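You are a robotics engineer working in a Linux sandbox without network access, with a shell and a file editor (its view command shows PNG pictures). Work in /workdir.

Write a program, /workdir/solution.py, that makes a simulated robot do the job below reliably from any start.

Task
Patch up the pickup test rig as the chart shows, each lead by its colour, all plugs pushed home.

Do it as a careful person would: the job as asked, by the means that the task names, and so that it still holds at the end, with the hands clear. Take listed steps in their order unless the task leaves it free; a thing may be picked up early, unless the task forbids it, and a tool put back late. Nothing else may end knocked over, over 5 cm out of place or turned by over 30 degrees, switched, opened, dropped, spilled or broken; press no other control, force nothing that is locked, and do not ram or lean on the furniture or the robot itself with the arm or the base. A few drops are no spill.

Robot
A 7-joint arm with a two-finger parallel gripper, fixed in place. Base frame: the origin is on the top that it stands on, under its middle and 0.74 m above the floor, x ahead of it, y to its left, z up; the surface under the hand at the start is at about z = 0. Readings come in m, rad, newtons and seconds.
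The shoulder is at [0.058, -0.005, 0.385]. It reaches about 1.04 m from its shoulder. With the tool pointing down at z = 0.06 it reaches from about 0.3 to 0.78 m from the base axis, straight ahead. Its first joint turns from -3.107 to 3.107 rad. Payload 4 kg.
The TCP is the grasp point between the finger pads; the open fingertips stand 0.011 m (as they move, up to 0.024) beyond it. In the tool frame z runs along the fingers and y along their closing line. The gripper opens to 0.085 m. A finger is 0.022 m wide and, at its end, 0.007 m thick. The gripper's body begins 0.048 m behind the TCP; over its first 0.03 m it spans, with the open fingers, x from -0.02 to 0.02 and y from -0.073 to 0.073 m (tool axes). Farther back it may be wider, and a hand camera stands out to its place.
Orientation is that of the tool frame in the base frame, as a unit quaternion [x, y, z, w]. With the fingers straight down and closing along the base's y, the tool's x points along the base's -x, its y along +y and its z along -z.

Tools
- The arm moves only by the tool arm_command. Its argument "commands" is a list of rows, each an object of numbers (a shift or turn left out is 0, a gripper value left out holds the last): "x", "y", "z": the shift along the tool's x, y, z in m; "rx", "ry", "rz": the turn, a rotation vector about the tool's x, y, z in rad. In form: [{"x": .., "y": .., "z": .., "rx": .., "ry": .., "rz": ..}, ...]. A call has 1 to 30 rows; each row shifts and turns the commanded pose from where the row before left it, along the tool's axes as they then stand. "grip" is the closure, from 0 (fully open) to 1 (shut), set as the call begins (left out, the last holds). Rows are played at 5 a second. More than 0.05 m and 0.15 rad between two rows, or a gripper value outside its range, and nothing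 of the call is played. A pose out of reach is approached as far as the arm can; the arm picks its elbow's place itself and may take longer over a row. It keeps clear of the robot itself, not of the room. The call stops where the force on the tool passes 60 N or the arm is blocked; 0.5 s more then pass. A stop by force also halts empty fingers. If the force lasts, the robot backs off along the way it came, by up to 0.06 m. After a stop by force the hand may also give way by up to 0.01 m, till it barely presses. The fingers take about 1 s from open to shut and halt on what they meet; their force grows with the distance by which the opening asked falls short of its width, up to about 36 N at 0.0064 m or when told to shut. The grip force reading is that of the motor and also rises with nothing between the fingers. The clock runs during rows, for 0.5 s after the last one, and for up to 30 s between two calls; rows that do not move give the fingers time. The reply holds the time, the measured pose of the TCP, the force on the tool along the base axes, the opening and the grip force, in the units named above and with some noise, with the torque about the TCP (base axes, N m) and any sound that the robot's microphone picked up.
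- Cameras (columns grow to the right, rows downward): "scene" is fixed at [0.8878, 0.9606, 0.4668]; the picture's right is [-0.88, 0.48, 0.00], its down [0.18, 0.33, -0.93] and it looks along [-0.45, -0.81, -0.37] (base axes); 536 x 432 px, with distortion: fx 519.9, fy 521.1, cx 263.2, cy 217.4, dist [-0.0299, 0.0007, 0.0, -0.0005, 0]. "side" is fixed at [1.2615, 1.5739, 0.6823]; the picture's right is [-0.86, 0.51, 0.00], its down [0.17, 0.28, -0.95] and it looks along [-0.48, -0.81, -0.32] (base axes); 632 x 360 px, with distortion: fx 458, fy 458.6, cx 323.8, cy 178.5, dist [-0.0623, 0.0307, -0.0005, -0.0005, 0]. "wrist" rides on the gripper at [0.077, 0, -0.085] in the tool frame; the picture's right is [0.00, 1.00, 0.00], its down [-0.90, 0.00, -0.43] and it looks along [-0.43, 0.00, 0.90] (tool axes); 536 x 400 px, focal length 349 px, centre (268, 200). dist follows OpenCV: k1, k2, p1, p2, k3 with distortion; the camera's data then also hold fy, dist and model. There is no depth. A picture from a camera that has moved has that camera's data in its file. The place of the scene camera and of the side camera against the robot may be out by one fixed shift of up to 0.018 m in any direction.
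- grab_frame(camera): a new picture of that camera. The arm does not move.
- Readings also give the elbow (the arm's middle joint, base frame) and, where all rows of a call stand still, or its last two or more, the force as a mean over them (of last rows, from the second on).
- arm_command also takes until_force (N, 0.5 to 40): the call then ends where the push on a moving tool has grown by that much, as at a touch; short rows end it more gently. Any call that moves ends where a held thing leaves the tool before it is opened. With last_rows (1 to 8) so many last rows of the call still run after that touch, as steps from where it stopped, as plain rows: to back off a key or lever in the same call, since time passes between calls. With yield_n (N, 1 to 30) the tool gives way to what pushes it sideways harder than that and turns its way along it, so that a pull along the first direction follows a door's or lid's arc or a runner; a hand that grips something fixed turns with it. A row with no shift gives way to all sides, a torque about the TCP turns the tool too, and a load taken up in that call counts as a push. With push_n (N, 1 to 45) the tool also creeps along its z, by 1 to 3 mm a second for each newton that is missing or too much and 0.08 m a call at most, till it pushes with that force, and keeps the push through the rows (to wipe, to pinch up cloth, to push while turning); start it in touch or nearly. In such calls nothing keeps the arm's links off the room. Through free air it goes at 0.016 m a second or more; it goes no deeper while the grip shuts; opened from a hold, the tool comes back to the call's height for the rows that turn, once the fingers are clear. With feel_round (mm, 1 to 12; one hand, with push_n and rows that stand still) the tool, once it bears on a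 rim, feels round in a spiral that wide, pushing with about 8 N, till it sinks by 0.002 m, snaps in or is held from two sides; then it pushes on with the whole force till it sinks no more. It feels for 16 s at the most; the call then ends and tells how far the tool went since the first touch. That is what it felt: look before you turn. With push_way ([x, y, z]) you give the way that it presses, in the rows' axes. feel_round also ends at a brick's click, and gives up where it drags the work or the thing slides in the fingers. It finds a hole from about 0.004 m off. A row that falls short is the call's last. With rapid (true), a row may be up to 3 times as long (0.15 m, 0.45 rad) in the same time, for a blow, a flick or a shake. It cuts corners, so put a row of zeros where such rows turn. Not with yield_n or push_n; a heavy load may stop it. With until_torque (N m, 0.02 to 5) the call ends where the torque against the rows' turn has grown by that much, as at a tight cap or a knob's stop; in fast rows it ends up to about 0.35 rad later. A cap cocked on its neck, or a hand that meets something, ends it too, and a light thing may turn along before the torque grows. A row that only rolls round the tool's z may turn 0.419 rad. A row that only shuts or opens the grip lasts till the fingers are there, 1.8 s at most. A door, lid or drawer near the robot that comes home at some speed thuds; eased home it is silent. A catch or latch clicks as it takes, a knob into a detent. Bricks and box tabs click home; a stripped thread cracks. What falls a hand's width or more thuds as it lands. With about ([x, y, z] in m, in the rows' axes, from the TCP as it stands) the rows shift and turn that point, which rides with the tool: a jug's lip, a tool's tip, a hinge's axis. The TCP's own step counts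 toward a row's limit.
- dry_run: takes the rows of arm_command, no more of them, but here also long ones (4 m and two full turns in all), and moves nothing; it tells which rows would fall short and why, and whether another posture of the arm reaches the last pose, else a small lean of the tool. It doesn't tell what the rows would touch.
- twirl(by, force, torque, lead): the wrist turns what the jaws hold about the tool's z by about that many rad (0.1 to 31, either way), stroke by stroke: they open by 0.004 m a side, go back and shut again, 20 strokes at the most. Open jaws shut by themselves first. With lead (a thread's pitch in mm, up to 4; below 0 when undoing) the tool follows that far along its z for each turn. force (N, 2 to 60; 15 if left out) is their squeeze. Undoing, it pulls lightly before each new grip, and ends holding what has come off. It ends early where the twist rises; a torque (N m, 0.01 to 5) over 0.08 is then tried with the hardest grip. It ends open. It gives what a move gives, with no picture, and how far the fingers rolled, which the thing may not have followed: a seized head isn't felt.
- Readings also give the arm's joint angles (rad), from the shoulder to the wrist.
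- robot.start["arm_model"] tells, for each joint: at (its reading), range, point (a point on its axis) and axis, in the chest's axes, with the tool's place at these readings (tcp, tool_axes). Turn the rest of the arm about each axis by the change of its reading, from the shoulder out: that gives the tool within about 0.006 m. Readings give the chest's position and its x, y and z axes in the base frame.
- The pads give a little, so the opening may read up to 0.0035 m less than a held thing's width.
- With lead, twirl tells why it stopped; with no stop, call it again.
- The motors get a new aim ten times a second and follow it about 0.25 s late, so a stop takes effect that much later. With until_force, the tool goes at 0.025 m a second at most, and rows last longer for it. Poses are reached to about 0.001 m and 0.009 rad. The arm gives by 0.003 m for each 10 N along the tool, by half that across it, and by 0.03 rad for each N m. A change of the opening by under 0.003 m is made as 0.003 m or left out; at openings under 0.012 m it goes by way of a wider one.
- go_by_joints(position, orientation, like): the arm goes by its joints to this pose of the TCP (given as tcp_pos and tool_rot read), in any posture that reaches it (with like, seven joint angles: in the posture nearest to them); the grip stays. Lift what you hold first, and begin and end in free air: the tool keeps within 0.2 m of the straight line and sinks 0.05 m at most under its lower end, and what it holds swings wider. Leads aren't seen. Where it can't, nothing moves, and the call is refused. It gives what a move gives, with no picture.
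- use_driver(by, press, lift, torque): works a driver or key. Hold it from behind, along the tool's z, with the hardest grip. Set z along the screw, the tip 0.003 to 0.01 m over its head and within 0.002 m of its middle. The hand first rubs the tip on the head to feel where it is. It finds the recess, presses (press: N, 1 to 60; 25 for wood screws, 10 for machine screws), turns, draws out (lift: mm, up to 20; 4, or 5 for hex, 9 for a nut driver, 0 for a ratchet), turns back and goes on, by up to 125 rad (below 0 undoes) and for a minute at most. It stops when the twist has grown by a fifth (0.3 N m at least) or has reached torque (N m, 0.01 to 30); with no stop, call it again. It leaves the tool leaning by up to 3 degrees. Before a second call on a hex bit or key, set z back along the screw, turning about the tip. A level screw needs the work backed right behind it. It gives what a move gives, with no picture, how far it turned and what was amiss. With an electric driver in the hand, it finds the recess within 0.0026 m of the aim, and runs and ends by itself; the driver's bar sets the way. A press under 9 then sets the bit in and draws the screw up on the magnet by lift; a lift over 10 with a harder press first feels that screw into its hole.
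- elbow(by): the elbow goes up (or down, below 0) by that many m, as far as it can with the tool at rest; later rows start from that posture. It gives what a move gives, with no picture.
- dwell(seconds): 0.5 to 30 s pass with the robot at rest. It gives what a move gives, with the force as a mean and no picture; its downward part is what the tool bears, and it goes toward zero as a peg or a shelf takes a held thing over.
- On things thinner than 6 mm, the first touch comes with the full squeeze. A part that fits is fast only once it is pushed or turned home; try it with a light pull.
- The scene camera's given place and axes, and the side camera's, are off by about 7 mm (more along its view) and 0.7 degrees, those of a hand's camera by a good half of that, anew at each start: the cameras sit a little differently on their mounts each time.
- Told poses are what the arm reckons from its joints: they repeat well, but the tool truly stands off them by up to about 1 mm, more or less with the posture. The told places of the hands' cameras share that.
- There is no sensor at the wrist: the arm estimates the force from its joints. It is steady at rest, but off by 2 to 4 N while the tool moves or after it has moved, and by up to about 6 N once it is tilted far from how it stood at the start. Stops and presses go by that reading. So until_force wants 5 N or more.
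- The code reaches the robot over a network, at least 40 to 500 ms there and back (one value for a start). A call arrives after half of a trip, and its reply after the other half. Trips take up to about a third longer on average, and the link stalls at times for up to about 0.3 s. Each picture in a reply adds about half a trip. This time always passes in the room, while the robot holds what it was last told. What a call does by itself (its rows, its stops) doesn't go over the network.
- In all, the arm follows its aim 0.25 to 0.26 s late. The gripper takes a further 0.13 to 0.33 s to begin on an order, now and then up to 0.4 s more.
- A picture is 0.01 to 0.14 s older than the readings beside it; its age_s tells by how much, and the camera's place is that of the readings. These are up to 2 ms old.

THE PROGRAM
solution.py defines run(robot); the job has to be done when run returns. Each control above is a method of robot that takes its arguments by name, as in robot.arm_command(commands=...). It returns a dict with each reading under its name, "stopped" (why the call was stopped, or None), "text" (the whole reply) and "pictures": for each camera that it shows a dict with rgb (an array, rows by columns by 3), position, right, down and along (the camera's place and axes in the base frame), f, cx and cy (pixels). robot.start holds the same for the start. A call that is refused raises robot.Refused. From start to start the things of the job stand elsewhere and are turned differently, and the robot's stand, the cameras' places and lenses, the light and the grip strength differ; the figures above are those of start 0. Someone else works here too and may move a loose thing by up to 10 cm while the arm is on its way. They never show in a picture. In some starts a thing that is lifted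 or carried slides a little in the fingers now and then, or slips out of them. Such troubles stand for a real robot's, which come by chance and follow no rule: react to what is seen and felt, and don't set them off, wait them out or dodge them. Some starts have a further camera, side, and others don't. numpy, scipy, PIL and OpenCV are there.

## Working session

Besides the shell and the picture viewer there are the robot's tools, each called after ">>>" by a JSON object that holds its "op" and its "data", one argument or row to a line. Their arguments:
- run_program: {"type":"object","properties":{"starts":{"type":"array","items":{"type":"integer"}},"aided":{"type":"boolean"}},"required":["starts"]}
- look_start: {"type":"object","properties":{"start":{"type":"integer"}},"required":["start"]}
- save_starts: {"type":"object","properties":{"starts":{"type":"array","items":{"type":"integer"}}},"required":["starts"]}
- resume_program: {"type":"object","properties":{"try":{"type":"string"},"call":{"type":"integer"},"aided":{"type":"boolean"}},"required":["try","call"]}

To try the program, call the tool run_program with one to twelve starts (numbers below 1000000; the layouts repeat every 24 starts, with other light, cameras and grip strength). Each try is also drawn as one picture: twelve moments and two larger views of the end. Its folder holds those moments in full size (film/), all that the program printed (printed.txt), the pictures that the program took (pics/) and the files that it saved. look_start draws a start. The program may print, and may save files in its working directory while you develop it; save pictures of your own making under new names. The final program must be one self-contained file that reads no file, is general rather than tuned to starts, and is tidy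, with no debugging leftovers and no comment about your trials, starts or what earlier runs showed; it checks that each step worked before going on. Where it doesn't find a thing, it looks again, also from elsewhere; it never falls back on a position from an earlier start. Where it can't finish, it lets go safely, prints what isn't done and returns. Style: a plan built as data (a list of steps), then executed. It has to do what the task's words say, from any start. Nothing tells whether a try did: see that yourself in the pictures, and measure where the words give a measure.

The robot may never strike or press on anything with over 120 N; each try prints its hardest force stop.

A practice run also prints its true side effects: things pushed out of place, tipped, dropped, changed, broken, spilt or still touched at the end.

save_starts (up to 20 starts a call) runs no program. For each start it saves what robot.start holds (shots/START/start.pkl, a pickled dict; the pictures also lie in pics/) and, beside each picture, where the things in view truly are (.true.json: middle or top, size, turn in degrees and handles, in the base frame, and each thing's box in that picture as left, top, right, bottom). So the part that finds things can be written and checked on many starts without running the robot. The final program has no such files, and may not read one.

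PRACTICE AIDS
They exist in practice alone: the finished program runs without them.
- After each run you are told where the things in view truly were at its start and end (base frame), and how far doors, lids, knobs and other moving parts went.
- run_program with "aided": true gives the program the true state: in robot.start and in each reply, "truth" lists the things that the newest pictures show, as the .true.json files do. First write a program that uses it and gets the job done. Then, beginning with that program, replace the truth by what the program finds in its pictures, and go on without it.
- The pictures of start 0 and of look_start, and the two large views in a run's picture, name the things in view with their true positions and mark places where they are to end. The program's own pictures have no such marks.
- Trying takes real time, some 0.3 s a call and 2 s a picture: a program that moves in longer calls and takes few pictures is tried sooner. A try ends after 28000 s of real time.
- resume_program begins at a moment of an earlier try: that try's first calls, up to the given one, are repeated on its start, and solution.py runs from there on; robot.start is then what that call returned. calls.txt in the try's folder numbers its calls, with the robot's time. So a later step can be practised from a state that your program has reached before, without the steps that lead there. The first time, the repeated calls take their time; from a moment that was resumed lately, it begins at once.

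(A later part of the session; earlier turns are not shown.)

View /workdir/runs/017_start42/film.png

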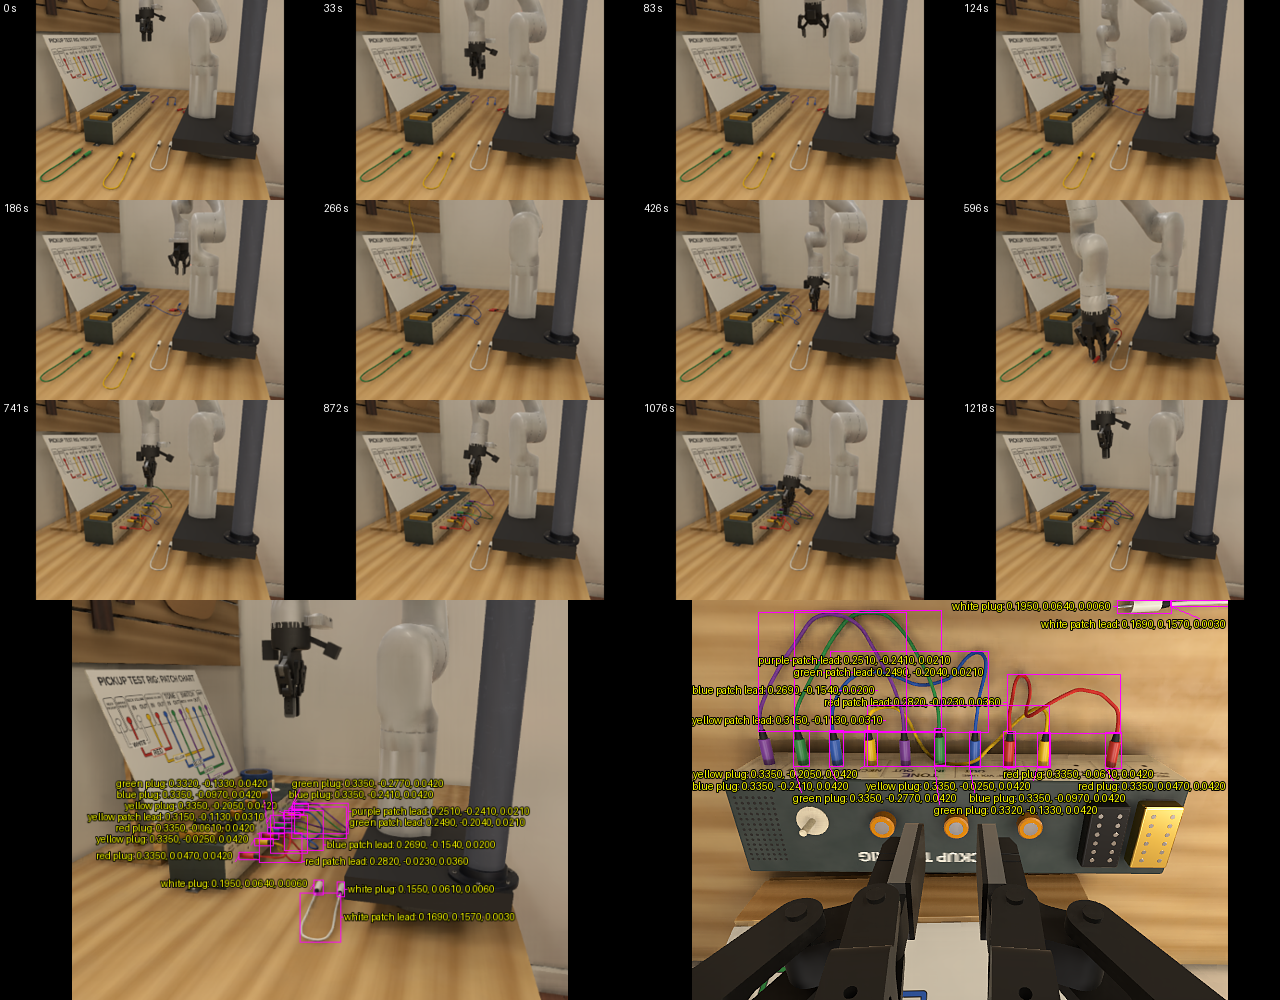

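```bash
cd /workdir && cat src/p4.py
```

```text
# ---------------------------------------------------------------- the job

class Job:
    def __init__(self, robot):
        self.robot, self.arm = robot, Arm(robot)
        self.mount, self.wood = np.zeros(6), None
        self.rig = self.table = self.held = None
        self.wiring, self.spots = {}, {}
        self.failures, self.layings, self.proud = [], [], set()

    # Looking and getting about.

    def frame(self, camera):
        return self.robot.grab_frame(camera=camera)["pictures"][camera]

    def picture(self):
        picture = Picture(self.frame("wrist"), self.mount, self.wood)
        self.wood = picture.wood
        return picture

    def view(self):
        picture = self.picture()
        picture.hide_fingers(self.arm.width())
        return picture

    def path(self, stops, start=None, allowed=None):
        """A clear path of joint angles through the stops, or None."""
        arm = self.arm
        path = arm.joints.path(arm.angles() if start is None else start, stops)
        if path is None:
            return None
        poses, room = arm.joints.poses(path)
        clear = self.rig.clearance(poses, max(arm.opening, arm.width()))
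        if (clear.min() < min(0.015, *(clear[[0, -1]] - 0.002))
                or room.min() < min(POLE_ROOM, *(room[[0, -1]] - 0.002))
                or poses[:, 2].min() < min(TRAVEL, *poses[[0, -1], 2]) - 0.015):
            return None
        return path if allowed is None or allowed(poses) else None

    def reach(self, goals, levels=None, allowed=None):
        """Go through free air to the first of the goals that can be reached.
        Returns its index, or None."""
        arm = self.arm
        for index, goal in enumerate(goals):
            near = np.linalg.norm((goal - arm.aim)[:2]) < 0.08
            if arm.joints.solve(goal) is not None:
                for stops in routes(arm.aim, goal, levels or (NEARBY if near else OVER_CORDS)):
                    if arm.go(self.path(stops, allowed=allowed)):
                        return index
        return None

    def travel(self, goals, levels=None, allowed=None):
        index = self.reach(goals, levels, allowed)
        if index is None:
            raise Trouble("no clear way leads there")
        return index

    def nearest(self, pose):
        """The pose in each of its windings, the one with the least turning first."""
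        return sorted(windings(pose), key=lambda other: abs(other[3] - self.arm.aim[3]))

    def stand_at(self, a, d, z, swing=0.0):
        """Face the rig from this place, turned by the swing; or as nearly so as the arm can."""
        poses = [within_reach(pose_of(self.rig.world([a, d * share, z]), hand_axes(self.rig.yaw)))
                 for share in (1.0, 0.7, 0.4)]
        self.travel([within_twist(goal + [0, 0, 0, swing + more, 0, 0])
                     for pose in poses for more in (0.0, -0.4, 0.4) for goal in self.nearest(pose)])

    def scan(self, points, height, enough, views):
        """Look at these points of the table, view by view, until enough() or all are seen."""
        for _ in range(views):
            goals = table_views(self.rig, points, height, self.arm.aim)[:12] if len(points) else []
            if self.reach(goals) is None:
                break
            self.table.update(self.view())
            if enough():
                return True
            points = points[~self.table.at(points, self.table.fresh)]
        return False

    # The rig and the chart.

    def locate_rig(self):
        """Find the rig roughly, and go above it until a picture from there agrees."""
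        arm = self.arm
        fixed = [camera for camera in self.robot.start["pictures"] if camera != "wrist"]
        place, match = find_rig([self.view()] + [Picture(self.frame(camera)) for camera in fixed])
        arm.follow([shifted(arm.aim, UP * (OVERHEAD - arm.aim[2]))], step=0.03)
        for _ in range(3):
            if match < 0.55:
                break
            self.rig, expected = Rig(*place), place
            self.stand_at(0, -0.02, OVERHEAD)
            place, match = find_rig([self.view()])
            off = place - expected
            if match > 0.65 and np.hypot(*off[:2]) < 0.05 and abs(wrap(off[2])) < 0.3:
                self.rig = Rig(*place)
                return self.measure_rig()
        arm.go(arm.joints.path(arm.angles(), self.nearest(arm.aim + [0, 0, 0, 1.6, 0, 0])[:1]))
        raise Trouble("the rig was not found")

    def measure_rig(self):
        """Find the rig's exact place, and the camera's on the hand, from the sockets."""
        rig, sightings = self.rig, []
        for *place, swing in ((0.0, 0.06, 0.2, 0.0), (-0.12, 0.06, 0.11, -0.6),
                              (0.12, 0.06, 0.11, 0.6), (0.0, 0.13, OVERHEAD, 0.0)):
            self.stand_at(*place, swing)
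            picture = self.view()
            if not sightings:
                rig.place(*fit_socket_row(picture, rig))
            holes = sight_holes(picture, rig, 0.005)
            if len(holes) > 2:
                sightings.append((picture, holes))
                self.mount, misfit = calibrate(sightings, rig)
        sighted = {index for _, holes in sightings for index in holes}
        if len(sightings) < 3 or misfit > 2 or not sighted >= {0, len(SOCKET_A) - 1}:
            raise Trouble("the sockets could not be measured")
        self.table = Table(rig)
        for picture, _ in sightings[::-1]:
            picture.set_mount(self.mount)
            self.table.update(picture)

    def read_chart(self):
        """Read the chart from a view of all that it may be, or from closer ones aimed at it."""
        middle = 0.0
        for half in (0.33, 0.22, 0.26):
            self.travel(chart_views(self.rig, middle, half, self.arm.aim))
            picture = self.view()
            self.wiring = read_chart(picture, self.rig) or {}
            if self.wiring:
                return
            middle = chart_middle(picture, self.rig)
        raise Trouble("the chart could not be read")

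    def survey(self):
        def unseen():
            return spots[self.table.at(spots) == Table.UNSEEN]

        spots = self.table.spots()
        self.scan(unseen(), 0.47, lambda: len(unseen()) < 0.06 * len(spots), views=5)

    def open_sockets(self, colour):
        return [socket for socket in self.wiring[colour] if socket not in self.rig.filled]

    def filled_socket(self, colour):
        """The socket that has one of the lead's plugs in it, or None."""
        return next((socket for socket in self.wiring[colour] if socket in self.rig.filled), None)

    # Taking a plug.

    def search(self, colour):
        """Look for the lead's loose plugs, first where they were left and then everywhere."""
        def found():
            return len(self.table.of_colour(colour)) > 0

        table, socket = self.table, self.filled_socket(colour)
        if colour in self.spots and self.scan(table.spots(self.spots[colour], 0.13), 0.36, found, 2):
            return True
        spots = table.spots() if socket is None else table.spots(self.rig.socket(socket), CORD + 0.12)
        return self.scan(spots, 0.47, found, views=5) or self.scan(spots, 0.3, found, views=9)

    def choose_grasp(self, colour):
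        """The best grasp of what is known of the lead, or None. A loose lead whose plugs lie
        badly is taken by its cord, near one end."""
        def best_of(plugs):
            grasps = list(filter(None, (best_grasp(table, plug, sockets) for plug in plugs)))
            for grasp in grasps:
                gaps = np.array([np.linalg.norm(grasp.plug.middle - spot) for spot in self.failures])
                grasp.cost += 2 * np.sum(gaps < 0.025) - 0.4 * self.is_below(grasp.plug)
            return sorted(grasps, key=lambda grasp: grasp.cost)[:1]

        def drawbacks(piece):
            from_end = np.linalg.norm(table.to_plug(colour, piece.middle))
            return (awkwardness(self.rig, piece.middle[None])[0] + 8 * abs(from_end - 0.065)
                    + np.linalg.norm((piece.middle - self.arm.aim[:3])[:2]) - 0.3 * self.is_below(piece))

        table, sockets = self.table, self.open_sockets(colour)
        grasps = best_of(table.of_colour(colour))
        if len(sockets) == 2 and not (grasps and grasps[0].cost < 1.9):
            grasps += best_of(sorted(table.cord_pieces(colour), key=drawbacks)[:15:3])
        grasp = min(grasps, key=lambda grasp: grasp.cost, default=None)
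        return grasp if grasp and (len(sockets) == 2 or grasp.cost < 4.5) else None

    def is_below(self, plug):
        """Did the last picture show it, from close by?"""
        fresh = plug in self.table.latest or self.table.at(plug.middle, self.table.fresh)
        return bool(fresh and np.linalg.norm(plug.middle - self.arm.aim[:3]) < 0.12)

    def close_in(self, colour):
        """Hover over a plug of the lead until a fresh picture confirms a grasp of it.
        Returns the grasp, or None if nothing of the lead lies so that it can be taken."""
        arm, lost = self.arm, False
        self.table.outdate()
        for _ in range(9):
            if not (lost or self.table.of_colour(colour)):
                lost = not self.search(colour)
            grasp = self.choose_grasp(colour)
            if grasp is None:
                break
            self.spots[colour], hovers = grasp.plug.middle, self.hovers(grasp)
            off = min((hover - arm.aim for hover in hovers), key=lambda off: abs(off[3]))
            if self.is_below(grasp.plug) and np.linalg.norm(off[:3]) < 0.025 and np.linalg.norm(off[3:]) < 0.35:
                grasp.pose[3] = arm.aim[3] + wrap(grasp.pose[3] - arm.aim[3])
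                return grasp
            arm.grip(OPENINGS[0])
            if self.reach(hovers) is None:
                self.failures.append(grasp.plug.middle)
            else:
                self.table.update(self.view())
        return None

    def hovers(self, grasp):
        """The windings of the pose above a grasp; for a second plug, those that leave no loop."""
        hovers, sockets = self.nearest(hover_of(grasp.pose)), self.open_sockets(grasp.plug.colour)
        if len(sockets) == 1 and grasp.direct:
            pair = self.filled_socket(grasp.plug.colour), sockets[0]
            ends = windings(insertions(self.rig, grasp, sockets[0])[0][1])
            hovers.sort(key=lambda hover: round(min(
                swing_cost(self.rig, pair, hover, end) for end in ends)))
        return hovers

    def touch_down(self, pose):
        """Come down along the fingers until they touch; returns how far short of the pose."""
        arm, down = self.arm, axes_of(pose)[:, 2]
        arm.follow([drawn_back(pose, 0.03), drawn_back(pose, 0.014)])
        for _ in range(2):
            arm.press((drawn_back(pose, -0.004) - arm.aim)[:3], force=7)
            gap = (pose - arm.pose())[:3] @ down
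            if gap < 0.0025:
                break
        return gap

    def take(self, grasp):
        """Set the fingertips down on the table on both sides of the plug, and grip it."""
        arm = self.arm
        self.failures.append(grasp.plug.middle)
        arm.grip(grasp.opening)
        if self.touch_down(grasp.pose) > 0.007:
            raise Trouble("something lies in the fingers' way")
        grasp.note_hold(arm.pose())
        self.close_on(grasp)
        arm.follow([hover_of(grasp.pose)])
        self.check_hold()
        if grasp.direct:
            grasp.correct(self.picture())
        self.failures.clear()

    def close_on(self, grasp):
        self.arm.grip(0.0)
        self.check_hold(grasp)
        self.held = grasp
        self.table.forget(grasp.plug.colour)

    def check_hold(self, grasp=None):
        if abs(self.arm.width() - 2 * (grasp or self.held).plug.radius) > 0.0018:
            raise Trouble("the plug is not in the fingers as it should be")

    def take_at_socket(self, socket, out=0.0):
        """Grip a plug that stands in its socket, with the fingertips well past it."""
        arm, rig, way = self.arm, self.rig, heading(self.rig.yaw)
        raised = Plug(rig.filled[socket], UP * (BODY_RADIUS + 0.003), way)
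        grasps = [Grasp(raised, tilt, 0.0, 0.033, RELEASE) for tilt in (0.0, 0.17, -0.17, 0.35)]
        options = [(cost + grasp.cost, grasp, shifted(pose, (PIN - out) * way))
                   for grasp in grasps for cost, pose in insertions(rig, grasp, socket)]
        if not options:
            raise Trouble("the plug cannot be reached in its socket")
        _, grasp, pose = min(options, key=lambda option: option[0])
        arm.grip(RELEASE + 0.002)
        self.travel(self.nearest(hover_of(pose)))
        pose[3] = arm.aim[3] + wrap(pose[3] - arm.aim[3])
        arm.follow([drawn_back(pose, 0.02)])
        arm.press((pose - arm.aim)[:3], force=8, step=0.003)
        arm.grip(0.0)
        self.check_hold(grasp)
        return grasp

    def unplug(self, socket):
        """Take the lead by its plug in this socket, and draw that out."""
        arm, grasp = self.arm, self.take_at_socket(socket)
        self.proud.add(socket)
        if arm.press(-0.04 * heading(self.rig.yaw), force=35, step=0.003):
            raise Trouble("the plug does not come out")
        self.close_on(grasp)
        self.note_empty(socket)
        arm.follow([drawn_back(arm.aim, 0.05)])
        grasp.correct(self.picture())

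    def note_empty(self, socket):
        self.table.forget(self.rig.filled.pop(socket))
        self.proud.discard(socket)

    # Carrying.

    def hang(self):
        """Lift the held plug until the lead hangs free."""
        arm, rig = self.arm, self.rig
        spots = self.table.spots()
        tops = shifted(np.r_[HANG * UP, arm.aim[3], 0, 0], spots)
        costs = (np.linalg.norm((spots - arm.aim[:3])[:, :2], axis=1)
                 + 0.2 * ramp(-rig.distance(spots + 0.08 * UP), -0.09, 0)
                 + 0.2 * ramp(-reach_margin(tops), 0, 0.15))
        self.travel(within_twist(within_reach(tops[np.argsort(costs)[:40:4]])), DIRECT)
        self.check_hold()

    def lay(self, layings):
        """Let the hanging plug land at a spot, on the held one's way down to a pose.
        Takes the first of the pairs (spot, pose) that works; returns its index, or None."""
        def hangs_clear(poses):
            below = poses[:, None, :3] - (STRETCHED + 0.01) * UP + ring
            return self.rig.solid_distance(below).min() > 0 and stand_distance(below).min() > -0.03

        arm, barred = self.arm, []
        ring = 0.08 * np.array([heading(yaw) for yaw in np.arange(8) * np.pi / 4])
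        for index, (spot, end) in enumerate(layings):
            if any(np.linalg.norm(spot - other) < 0.06 for other in barred):
                continue
            above, *arc = laying_legs(self.held, spot, end)
            start = arm.joints.solve(above)
            if start is not None and self.path(arc, start) is not None:
                arrived = (arm.go(self.path([above], allowed=hangs_clear))
                           or self.reach([above], OVER_ALL) is not None)
                if arrived and arm.go(self.path(arc)):
                    return index
                barred.append(spot)
        return None

    def lay_towards_socket(self):
        """Lay the hanging plug down in the open on the held one's way to a socket.
        Returns the socket and the pose at its mouth."""
        def tried_before(socket, way):
            return sum(other == socket and way @ used > 0.9 for other, used in self.layings)

        rig, colour = self.rig, self.held.plug.colour
        ways_in = {socket: insertions(rig, self.held, socket)[:2] for socket in self.wiring[colour]}
        options = [(cost + extra + tried_before(socket, way) + 0.03 * abs(end[3] - self.arm.aim[3]),
                    socket, way, end)
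                   for cost, socket, way in landings(self.table, self.wiring[colour])
                   for extra, insertion in ways_in[socket] for end in windings(insertion)]
        options = sorted(options, key=lambda option: option[0])[:60]
        index = self.lay((rig.socket(socket, PLUG_END) * [1, 1, 0] + TOUCH_DOWN * way, approach_of(rig, end))
                         for _, socket, way, end in options)
        if index is None:
            raise Trouble("there is no place to lay the lead")
        _, socket, way, end = options[index]
        self.layings.append((socket, way))
        self.spots[colour] = rig.socket(socket, PLUG_END) + LAID * way
        return socket, end

    def slack(self):
        """A test of poses: whether the held plug leaves the cord slack to the plugged one."""
        def span(poses):
            boots = poses[..., :3] + axes_of(poses) @ (grasp.tip - PLUG_END * grasp.way)
            return np.linalg.norm(boots - anchor, axis=-1)

        grasp, anchor = self.held, self.anchor()
        limit = max(CORD - 0.04, span(self.arm.aim) + 0.008)
        return lambda poses: span(poses).max() < limit

    def anchor(self):
        """Where the held lead's cord leaves its other plug, if that sits in its socket."""
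        socket = self.filled_socket(self.held.plug.colour)
        return None if socket is None else self.rig.socket(socket, PLUG_END - PIN)

    def swing_to_socket(self, socket):
        """Bring the second plug near its socket; returns the socket and the pose at its mouth."""
        rig, pair = self.rig, (self.filled_socket(self.held.plug.colour), socket)
        options = [(cost + 2 * swing_cost(rig, pair, self.arm.aim, end), end)
                   for cost, insertion in insertions(rig, self.held, socket)[:3]
                   for end in windings(insertion)]
        ends = [end for _, end in sorted(options, key=lambda option: option[0])]
        return socket, ends[self.travel([approach_of(rig, end) for end in ends], LEASHED, self.slack())]

    def put_down(self):
        """Lay the held plug on an open part of the table; a loose lead is stretched out."""
        grasp, anchor = self.held, self.anchor()
        if anchor is None:
            self.hang()
        poses = [pose for pose in resting_poses(self.table, grasp, self.arm.aim, anchor)
                 if self.rig.clearance([pose, hover_of(pose)], RELEASE).min() > 0.01]
        hovers = [hover_of(pose) for pose in poses]
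        if anchor is None:
            ways = [heading(bearing(axes_of(pose) @ grasp.way)) for pose in poses]
            index = self.lay((pose[:3] * [1, 1, 0] - TOUCH_DOWN * way, hover)
                             for pose, way, hover in zip(poses, ways, hovers))
            index = self.travel(hovers) if index is None else index
        else:
            index = self.travel(hovers, ((0.09, 0.09), (0.14, 0.09)), self.slack())
        self.touch_down(poses[index])
        self.let_go()
        self.table.update(self.view())

    def let_go(self):
        arm = self.arm
        if self.held is not None:
            self.spots[self.held.plug.colour], self.held = arm.aim[:3], None
        arm.relax()
        arm.grip(max(RELEASE, arm.opening))
        if arm.aim[2] < TRAVEL:
            arm.follow([drawn_back(arm.aim, HOVER)], step=0.015)

    # Plugging in.

    def pin_at(self, socket):
        """The held pin's tip in the rig's axes, counted from the socket's mouth."""
        pose = self.arm.pose()
        return self.rig.axes @ (pose[:3] + axes_of(pose) @ self.held.tip - self.rig.socket(socket))

    def insert(self, socket, pose):
        """Feel for the socket with the pin, at the likeliest places first, and go into it."""
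        arm, rig, way = self.arm, self.rig, heading(self.rig.yaw)
        offsets = grid(np.arange(-10, 11), [0], np.arange(-14, 15)) * 0.0005
        chance = np.exp(-0.5 * ((offsets / [0.0012, 1, 0.002]) ** 2).sum(1))
        catch = np.exp(-(np.linalg.norm(offsets[:, None] - offsets, axis=-1) / 0.0018) ** 4)
        self.check_hold()
        arm.follow([shifted(pose, -(STAND_OFF + 0.006) * way)])
        for _ in range(7):
            self.check_hold()
            self.held.correct(self.picture())
            options = [(cost + 2 * np.linalg.norm((other - pose)[4:]), other)
                       for cost, other in insertions(rig, self.held, socket)]
            if not options:
                raise Trouble("the plug has turned too far in the fingers")
            pose = min(options, key=lambda option: option[0])[1]
            pose[3] = arm.aim[3] + wrap(pose[3] - arm.aim[3])
            arm.settle(shifted(pose, offsets[(catch @ chance).argmax()] @ rig.axes - STAND_OFF * way))
            arm.heard = ""
            arm.press((STAND_OFF + 0.022) * way, force=9)
            pin = self.pin_at(socket)
            if "snap" in arm.heard or pin[1] < -0.004:
                rig.filled[socket], self.held = self.held.plug.colour, None
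                return
            chance *= 1 - 0.9 * catch[np.linalg.norm(offsets - pin * [1, 0, 1], axis=1).argmin()]
            arm.follow([shifted(arm.pose(), -(STAND_OFF + 0.003) * way)])
        raise Trouble("the pin does not find its socket")

    def push_home(self, socket, grasp=None):
        """Push the gripped plug until it snaps in, let go, and look how it sits. If its grasp
        is given and the fingers slide, they go on to push it by its shoulder."""
        arm, way = self.arm, heading(self.rig.yaw)
        self.proud.add(socket)
        if "snap" not in arm.heard:
            arm.press(0.028 * way, force=24)
        if "snap" not in arm.heard and grasp is not None:
            arm.relax()
            self.check_hold(grasp)
            grasp.correct(self.picture())
            behind = (grasp.tip - BODY_END * grasp.way - [-0.012, 0, 0.015]) * [1, 0, 1]
            arm.grip(0.0155)
            arm.follow([shifted(arm.aim, axes_of(arm.aim) @ behind)])
            arm.grip(0.0)
            arm.press(0.032 * way, force=35)
        self.let_go()
        if "snap" in arm.heard:
            self.proud.discard(socket)
        out = self.seat_in(self.picture(), socket)
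        if out is not None and (socket in self.proud or out < np.inf):
            self.note_seat(socket, out)

    def seat_in(self, picture, socket):
        """By how much a plug stands out of its socket: infinitely if the socket is seen to be
        empty, None if the picture doesn't tell."""
        out = seat_of(picture, self.rig, socket, self.rig.filled[socket])
        if out is None and find_hole(picture, self.rig, socket, 0.002) is not None:
            return np.inf
        return out

    def note_seat(self, socket, out):
        if out == np.inf:
            self.note_empty(socket)
        elif out < HOME:
            self.proud.discard(socket)
        else:
            self.proud.add(socket)

    def check_seats(self, sockets):
        """Look at the plugs in these neighbouring sockets, twice if need be, and push home
        those that stand out."""
        seats = {}
        for d, z in ((0.02, 0.16), (0.01, 0.13)):
            self.stand_at(SOCKET_A[sockets].mean(), d, z)
            picture = self.view()
            for socket in sockets:
                out = self.seat_in(picture, socket)
                if out is not None:
                    seats[socket] = min(out, seats.get(socket, np.inf))
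            if all(seats.get(socket, np.inf) < HOME for socket in sockets):
                break
        for socket, out in seats.items():
            self.note_seat(socket, out)
        for socket in self.proud.intersection(sockets):
            grasp = self.take_at_socket(socket, seats.get(socket, 0.003))
            self.arm.heard = ""
            self.push_home(socket, grasp)

    # The steps of the plan.

    def plug_in(self, colour, count):
        """Go on until this many of the lead's plugs are in."""
        for _ in range(5):
            for socket in self.proud.intersection(self.wiring[colour]):
                self.check_seats([socket])
            if len(self.open_sockets(colour)) <= 2 - count:
                return
            grasp = self.close_in(colour)
            if grasp is not None:
                self.take(grasp)
            elif self.filled_socket(colour) is not None:
                self.unplug(self.filled_socket(colour))
            else:
                raise Trouble("no plug of the lead lies where it can be taken")
            sockets = self.open_sockets(colour)
            if not self.held.direct:
                self.put_down()
                continue
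            if len(sockets) == 2:
                self.hang()
                socket, pose = self.lay_towards_socket()
            else:
                socket, pose = self.swing_to_socket(*sockets)
            self.insert(socket, pose)
            self.push_home(socket)
        if len(self.open_sockets(colour)) > 2 - count:
            raise Trouble("the plug keeps having to be taken again")

    def inspect(self):
        for group in np.arange(len(SOCKET_A)).reshape(3, -1).tolist():
            sockets = [socket for socket in group if socket in self.rig.filled]
            if sockets:
                self.check_seats(sockets)

    def retire(self):
        self.stand_at(0, 0.05, 0.3)

    def recover(self):
        """Get the hand empty and clear after a step has gone wrong."""
        if self.held is not None and self.arm.width() > CORD_RADIUS:
            with contextlib.suppress(Trouble):
                return self.put_down()
        with contextlib.suppress(Trouble):
            self.let_go()

    def unfinished(self):
        """The leads that have a plug out, or not quite home."""
        return [colour for colour, sockets in self.wiring.items()
                if self.open_sockets(colour) or self.proud.intersection(sockets)]


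def execute(job, plan):
    """Run the steps (name, arguments) in turn, each up to TRIES times; tells whether all worked."""
    worked = True
    for name, *arguments in plan:
        for _ in range(TRIES):
            try:
                getattr(job, name)(*arguments)
                break
            except Trouble as trouble:
                print(name, *arguments, "-", trouble)
                job.recover()
        else:
            worked = False
    return worked


def run(robot):
    job = Job(robot)
    for step in [("locate_rig",), ("read_chart",)]:
        if not execute(job, [step]):
            print("Not done: no lead is plugged in.")
            return
    execute(job, [("survey",)])
    order = order_of_leads(job.table, job.wiring)
    patching = [("plug_in", colour, count) for colour in order for count in (1, 2)]
    for _ in range(3):
        execute(job, patching + [("inspect",)])
        if not job.unfinished():
            break
    execute(job, [("retire",)])
    print("Not done: " + ", ".join(job.unfinished()) if job.unfinished() else "All leads are plugged in.")
```

```bash
cd /workdir && cat src/p1.py
```

```text
"""Patch up the pickup test rig as its chart shows.

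The hand camera finds the rig, its sockets, the chart and the leads. A lead is lifted by one
plug, its free end is laid on a clear part of the table, and both plugs are then pushed home.

Rig axes: a runs along the face from the first socket to the last, d out of the face, z up.
Plug axes: x runs from the cord to the pin and begins at the pin's tip, z is up.
A hand pose is (x, y, z, yaw, lean x, lean y); the camera looks the way of the yaw.
"""
import contextlib
import itertools

import cv2
import numpy as np
from scipy import ndimage
from scipy.optimize import least_squares
from scipy.spatial.transform import Rotation

# The robot.
SHOULDER = np.array([0.06, 0.0, 0.385])
POLE, POLE_ROOM = np.array([-0.055, 0.155]), 0.135
WRIST_BACK = 0.3095
WRIST_RANGE = (0.258, 0.715)
TWIST_RANGE = (-2 * np.pi - 0.3, 0.3)
FINGER_TIP = 0.024
FULL_OPENING = 0.0865
CAMERA_AT = np.array([0.0769, 0.0, -0.0852])
CAMERA_AXES = np.array([[0, 1, 0], [-0.9027, 0, -0.4303], [-0.4303, 0, 0.9027]]).T
DOWN = np.diag([-1.0, 1.0, -1.0])
UP = np.array([0.0, 0.0, 1.0])

# The rig and its leads.
RIG_HALF, RIG_DEPTH, RIG_HEIGHT = 0.22, 0.107, 0.086
SOCKET_Z = 0.042
SOCKET_A = (np.arange(12) - 5.5) * 0.036
PIN, BODY_END, PLUG_END, BODY_RADIUS = 0.014, 0.041, 0.05, 0.0055
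CORD, CORD_RADIUS = 0.29, 0.002

# The handling.
OPENINGS, RELEASE = (0.026, 0.018), 0.02
HOVER, STAND_OFF, TRAVEL, OVERHEAD = 0.06, 0.008, 0.11, 0.41
REGRASP, HOME, TRIES = 1.4, 0.0025, 4
HANG, STRETCHED, TOUCH_DOWN, LAID = 0.4, 0.335, 0.33, 0.28

# Heights at which the hand sets out across the table and arrives, the best pair first.
OVER_CORDS = ((0.19, 0.19), (0.26, 0.26), (0.34, 0.34), (0.44, 0.44))
NEARBY = ((TRAVEL, TRAVEL),) + OVER_CORDS
DIRECT = ((0.0, 0.0),) + OVER_CORDS
LEASHED = ((0.1, 0.18), (0.09, 0.14), (0.09, 0.09))
OVER_ALL = ((HANG + 0.09, HANG + 0.09),)


class Trouble(Exception):
    """A step did not work out."""


# ---------------------------------------------------------------- geometry

def grid(*axes):
    return np.stack(np.meshgrid(*axes, indexing="ij"), -1).reshape(-1, len(axes))


def wrap(angle):
    return (angle + np.pi) % (2 * np.pi) - np.pi


def unit(vector):
    return vector / np.linalg.norm(vector, axis=-1, keepdims=True)


def heading(yaw):
    return np.array([np.cos(yaw), np.sin(yaw), 0.0])


def bearing(vector):
    return np.arctan2(vector[..., 1], vector[..., 0])


def turn(x=0.0, y=0.0, z=0.0):
    return Rotation.from_rotvec([x, y, z]).as_matrix()


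def axes_of(poses):
    """Tool axes (as columns) of one pose or of many."""
    poses = np.asarray(poses, float)
    zero = np.zeros(poses.shape[:-1])
    lean = Rotation.from_rotvec(np.stack([poses[..., 4], poses[..., 5], zero], -1))
    yaw = Rotation.from_rotvec(np.stack([zero, zero, poses[..., 3]], -1))
    return (lean * yaw).as_matrix() @ DOWN


def hand_axes(yaw, tilt=0.0, roll=0.0):
    """Tool axes over a level plug: tilted towards its pin, and rolled about it."""
    return turn(z=yaw) @ turn(x=roll) @ turn(y=-tilt) @ DOWN


def pose_of(position, axes, near=0.0):
    """The pose with these tool axes; of its yaws the one next to near."""
    swing = np.cross(-UP, axes[:, 2])
    size = np.linalg.norm(swing)
    lean = swing * np.arctan2(size, -axes[2, 2]) / max(size, 1e-12)
    yaw = bearing(-(turn(*-lean) @ axes[:, 0]))
    return np.r_[position, near + wrap(yaw - near), lean[:2]]


def shifted(pose, by):
    return pose + np.concatenate([by, np.zeros_like(by)], -1)


def drawn_back(pose, distance):
    """The pose moved back along the fingers."""
    return shifted(pose, -distance * axes_of(pose)[:, 2])


def wrist_of(poses):
    """The wrist's middle as seen from the shoulder."""
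    poses = np.asarray(poses)
    return poses[..., :3] - WRIST_BACK * axes_of(poses)[..., 2] - SHOULDER


def reach_margin(poses):
    wrist = wrist_of(poses)
    far = np.linalg.norm(wrist, axis=-1)
    aside = np.hypot(wrist[..., 0], wrist[..., 1])
    return np.minimum(np.minimum(far - WRIST_RANGE[0], WRIST_RANGE[1] - far), aside - 0.13)


def twist_of(poses):
    """The yaw against the way the arm points, which the last joint has to supply."""
    return np.asarray(poses)[..., 3] - bearing(wrist_of(poses))


def windings(pose):
    """The pose with each of the full turns that the last joint allows."""
    turned = [pose + [0, 0, 0, 2 * np.pi * n, 0, 0] for n in range(-3, 4)]
    return [p for p in turned if TWIST_RANGE[0] <= twist_of(p) <= TWIST_RANGE[1]]


def within_reach(poses):
    """The poses, leaned towards or away from the shoulder as far as their reach needs it."""
    poses = np.array(poses, float)
    for _ in range(12):
        short = np.clip(-reach_margin(poses), 0, 0.03)
        if not np.any(short > 2e-4):
            break
        wrist = wrist_of(poses)
        way = bearing(wrist) + np.pi * (np.linalg.norm(wrist, axis=-1) > 0.6)
        poses[..., 4] -= np.sin(way) * short / WRIST_BACK
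        poses[..., 5] += np.cos(way) * short / WRIST_BACK
    return poses


def within_twist(poses):
    """The poses, turned as little as the last joint's range needs it."""
    poses = np.array(poses, float)
    poses[..., 3] += np.clip(twist_of(poses), *TWIST_RANGE) - twist_of(poses)
    return poses


def outline(*sections):
    """Points on a solid that is given by its sections (z, x from, x to, y from, y to)."""
    points = []
    for first, second in zip(sections, sections[1:]):
        count = 2 + int(abs(first[0] - second[0]) / (0.008 if second[0] > -0.09 else 0.03))
        for z, x0, x1, y0, y1 in np.linspace(first, second, count):
            points.append(grid([x0, (x0 + x1) / 2, x1], [y0, (y0 + y1) / 2, y1], [z]))
    return np.vstack(points)


def finger_points(opening):
    """Points on the finger at the tool's +y and on its links."""
    h = opening / 2
    tip = FINGER_TIP - 0.013 * max(0.0, (opening - 0.02) / 0.065) ** 2
    return outline((tip, -0.011, 0.011, h, h + 0.007),
                   (tip - 0.024, -0.011, 0.011, h, h + 0.013),
                   (tip - 0.038, -0.0135, 0.0135, h, h + 0.019),
                   (tip - 0.054, -0.014, 0.014, h, h + 0.033),
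                   (-0.048, -0.02, 0.02, 0.0, max(0.056, h + 0.033)),
                   (-0.066, -0.02, 0.02, 0.0, max(0.068, h + 0.031)),
                   (-0.08, -0.02, 0.02, 0.0, max(0.066, h + 0.031)))


HAND_BODY = np.vstack([
    outline((-0.078, -0.03, 0.03, -0.04, 0.04), (-0.15, -0.038, 0.038, -0.038, 0.038),
            (-0.31, -0.04, 0.04, -0.04, 0.04)),
    outline((-0.074, 0.054, 0.1, -0.022, 0.022), (-0.12, 0.06, 0.11, -0.022, 0.022)),
    outline((-0.15, 0.04, 0.078, -0.046, 0.046), (-0.19, 0.04, 0.078, -0.046, 0.046))])


def hand_points(opening):
    finger = finger_points(opening)
    return np.vstack([finger, finger * [1, -1, 1], HAND_BODY])


def box_distance(points, low, high):
    out = np.maximum(np.asarray(low) - points, points - np.asarray(high))
    return np.linalg.norm(np.maximum(out, 0), axis=-1) + np.minimum(out.max(-1), 0)


def stand_distance(points):
    """Distance from the robot's own plate, column and pole."""
    plate = box_distance(points, [-0.09, -0.145, -1], [0.122, 0.212, 0.108])
    column = np.hypot(points[..., 0] - SHOULDER[0], points[..., 1]) - 0.06
    column = np.maximum(column, points[..., 2] - 0.45)
    pole = np.linalg.norm(points[..., :2] - POLE, axis=-1) - 0.05
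    return np.minimum(plate, np.minimum(column, pole))


def rig_axes(yaw):
    """Rows: the rig's a, d and z. The yaw is the way that a plug is pushed in."""
    c, s, zero = np.cos(yaw), np.sin(yaw), np.zeros_like(yaw)
    rows = ([s, -c, zero], [-c, -s, zero], [zero, zero, zero + 1])
    return np.stack([np.stack(row, -1) for row in rows], -2)


class Rig:
    """Where the rig stands, which sockets are filled, and what the hand must keep clear of."""

    def __init__(self, x, y, yaw):
        self.filled = {}
        self.place(x, y, yaw)

    def place(self, x, y, yaw):
        self.origin, self.yaw, self.axes = np.array([x, y, 0.0]), yaw, rig_axes(yaw)

    def world(self, points):
        return np.asarray(points, float) @ self.axes + self.origin

    def local(self, points):
        return (np.asarray(points, float) - self.origin) @ self.axes.T

    def socket(self, index, out=0.0):
        return self.world([SOCKET_A[index], out, SOCKET_Z])

    def solid_distance(self, points):
        """Distance from the rig's case and from what stands on it."""
        local = self.local(points)
        case = box_distance(local, [-RIG_HALF, -RIG_DEPTH, -1], [RIG_HALF, 0, RIG_HEIGHT])
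        pickups = box_distance(local, [-0.216, -0.092, 0], [0.09, -0.014, 0.104])
        switch = box_distance(local, [0.12, -0.075, 0], [0.165, -0.03, 0.13])
        return np.minimum(case, np.minimum(pickups, switch))

    def distance(self, points, but=None):
        """Distance from all that stands above the table, but the plug in one socket."""
        local = self.local(points)
        near = np.minimum(self.solid_distance(points), stand_distance(points) - 0.004)
        ledge = box_distance(local, [-0.27, -1, -1], [0.27, -0.125, 0.1])
        sheet = local @ [0, 0.92, 0.39] + 0.08
        sheet = np.maximum(sheet, np.maximum(np.abs(local[..., 0]) - 0.29, local[..., 2] - 0.37))
        back = np.minimum(box_distance(local, [-1, -1, -1], [1, -0.17, 0.3]), 0.68 - local[..., 0])
        near = np.min([near, ledge, sheet, back], 0)
        for index in self.filled:
            if index != but:
                off = local - [SOCKET_A[index], 0, SOCKET_Z]
                off[..., 1] = np.maximum(off[..., 1] - (PLUG_END - PIN), 0)
                near = np.minimum(near, np.linalg.norm(off, axis=-1) - BODY_RADIUS)
        return near

    def clearance(self, poses, opening, but=None):
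        """The hand's least distance from anything, for each pose; the tips may near the table."""
        poses, points = np.atleast_2d(poses), hand_points(opening)
        world = points @ axes_of(poses).transpose(0, 2, 1) + poses[:, None, :3]
        table = world[..., 2] + np.where(points[:, 2] > 0, 0.02, -0.004)
        return np.minimum(self.distance(world, but), table).min(1)
```

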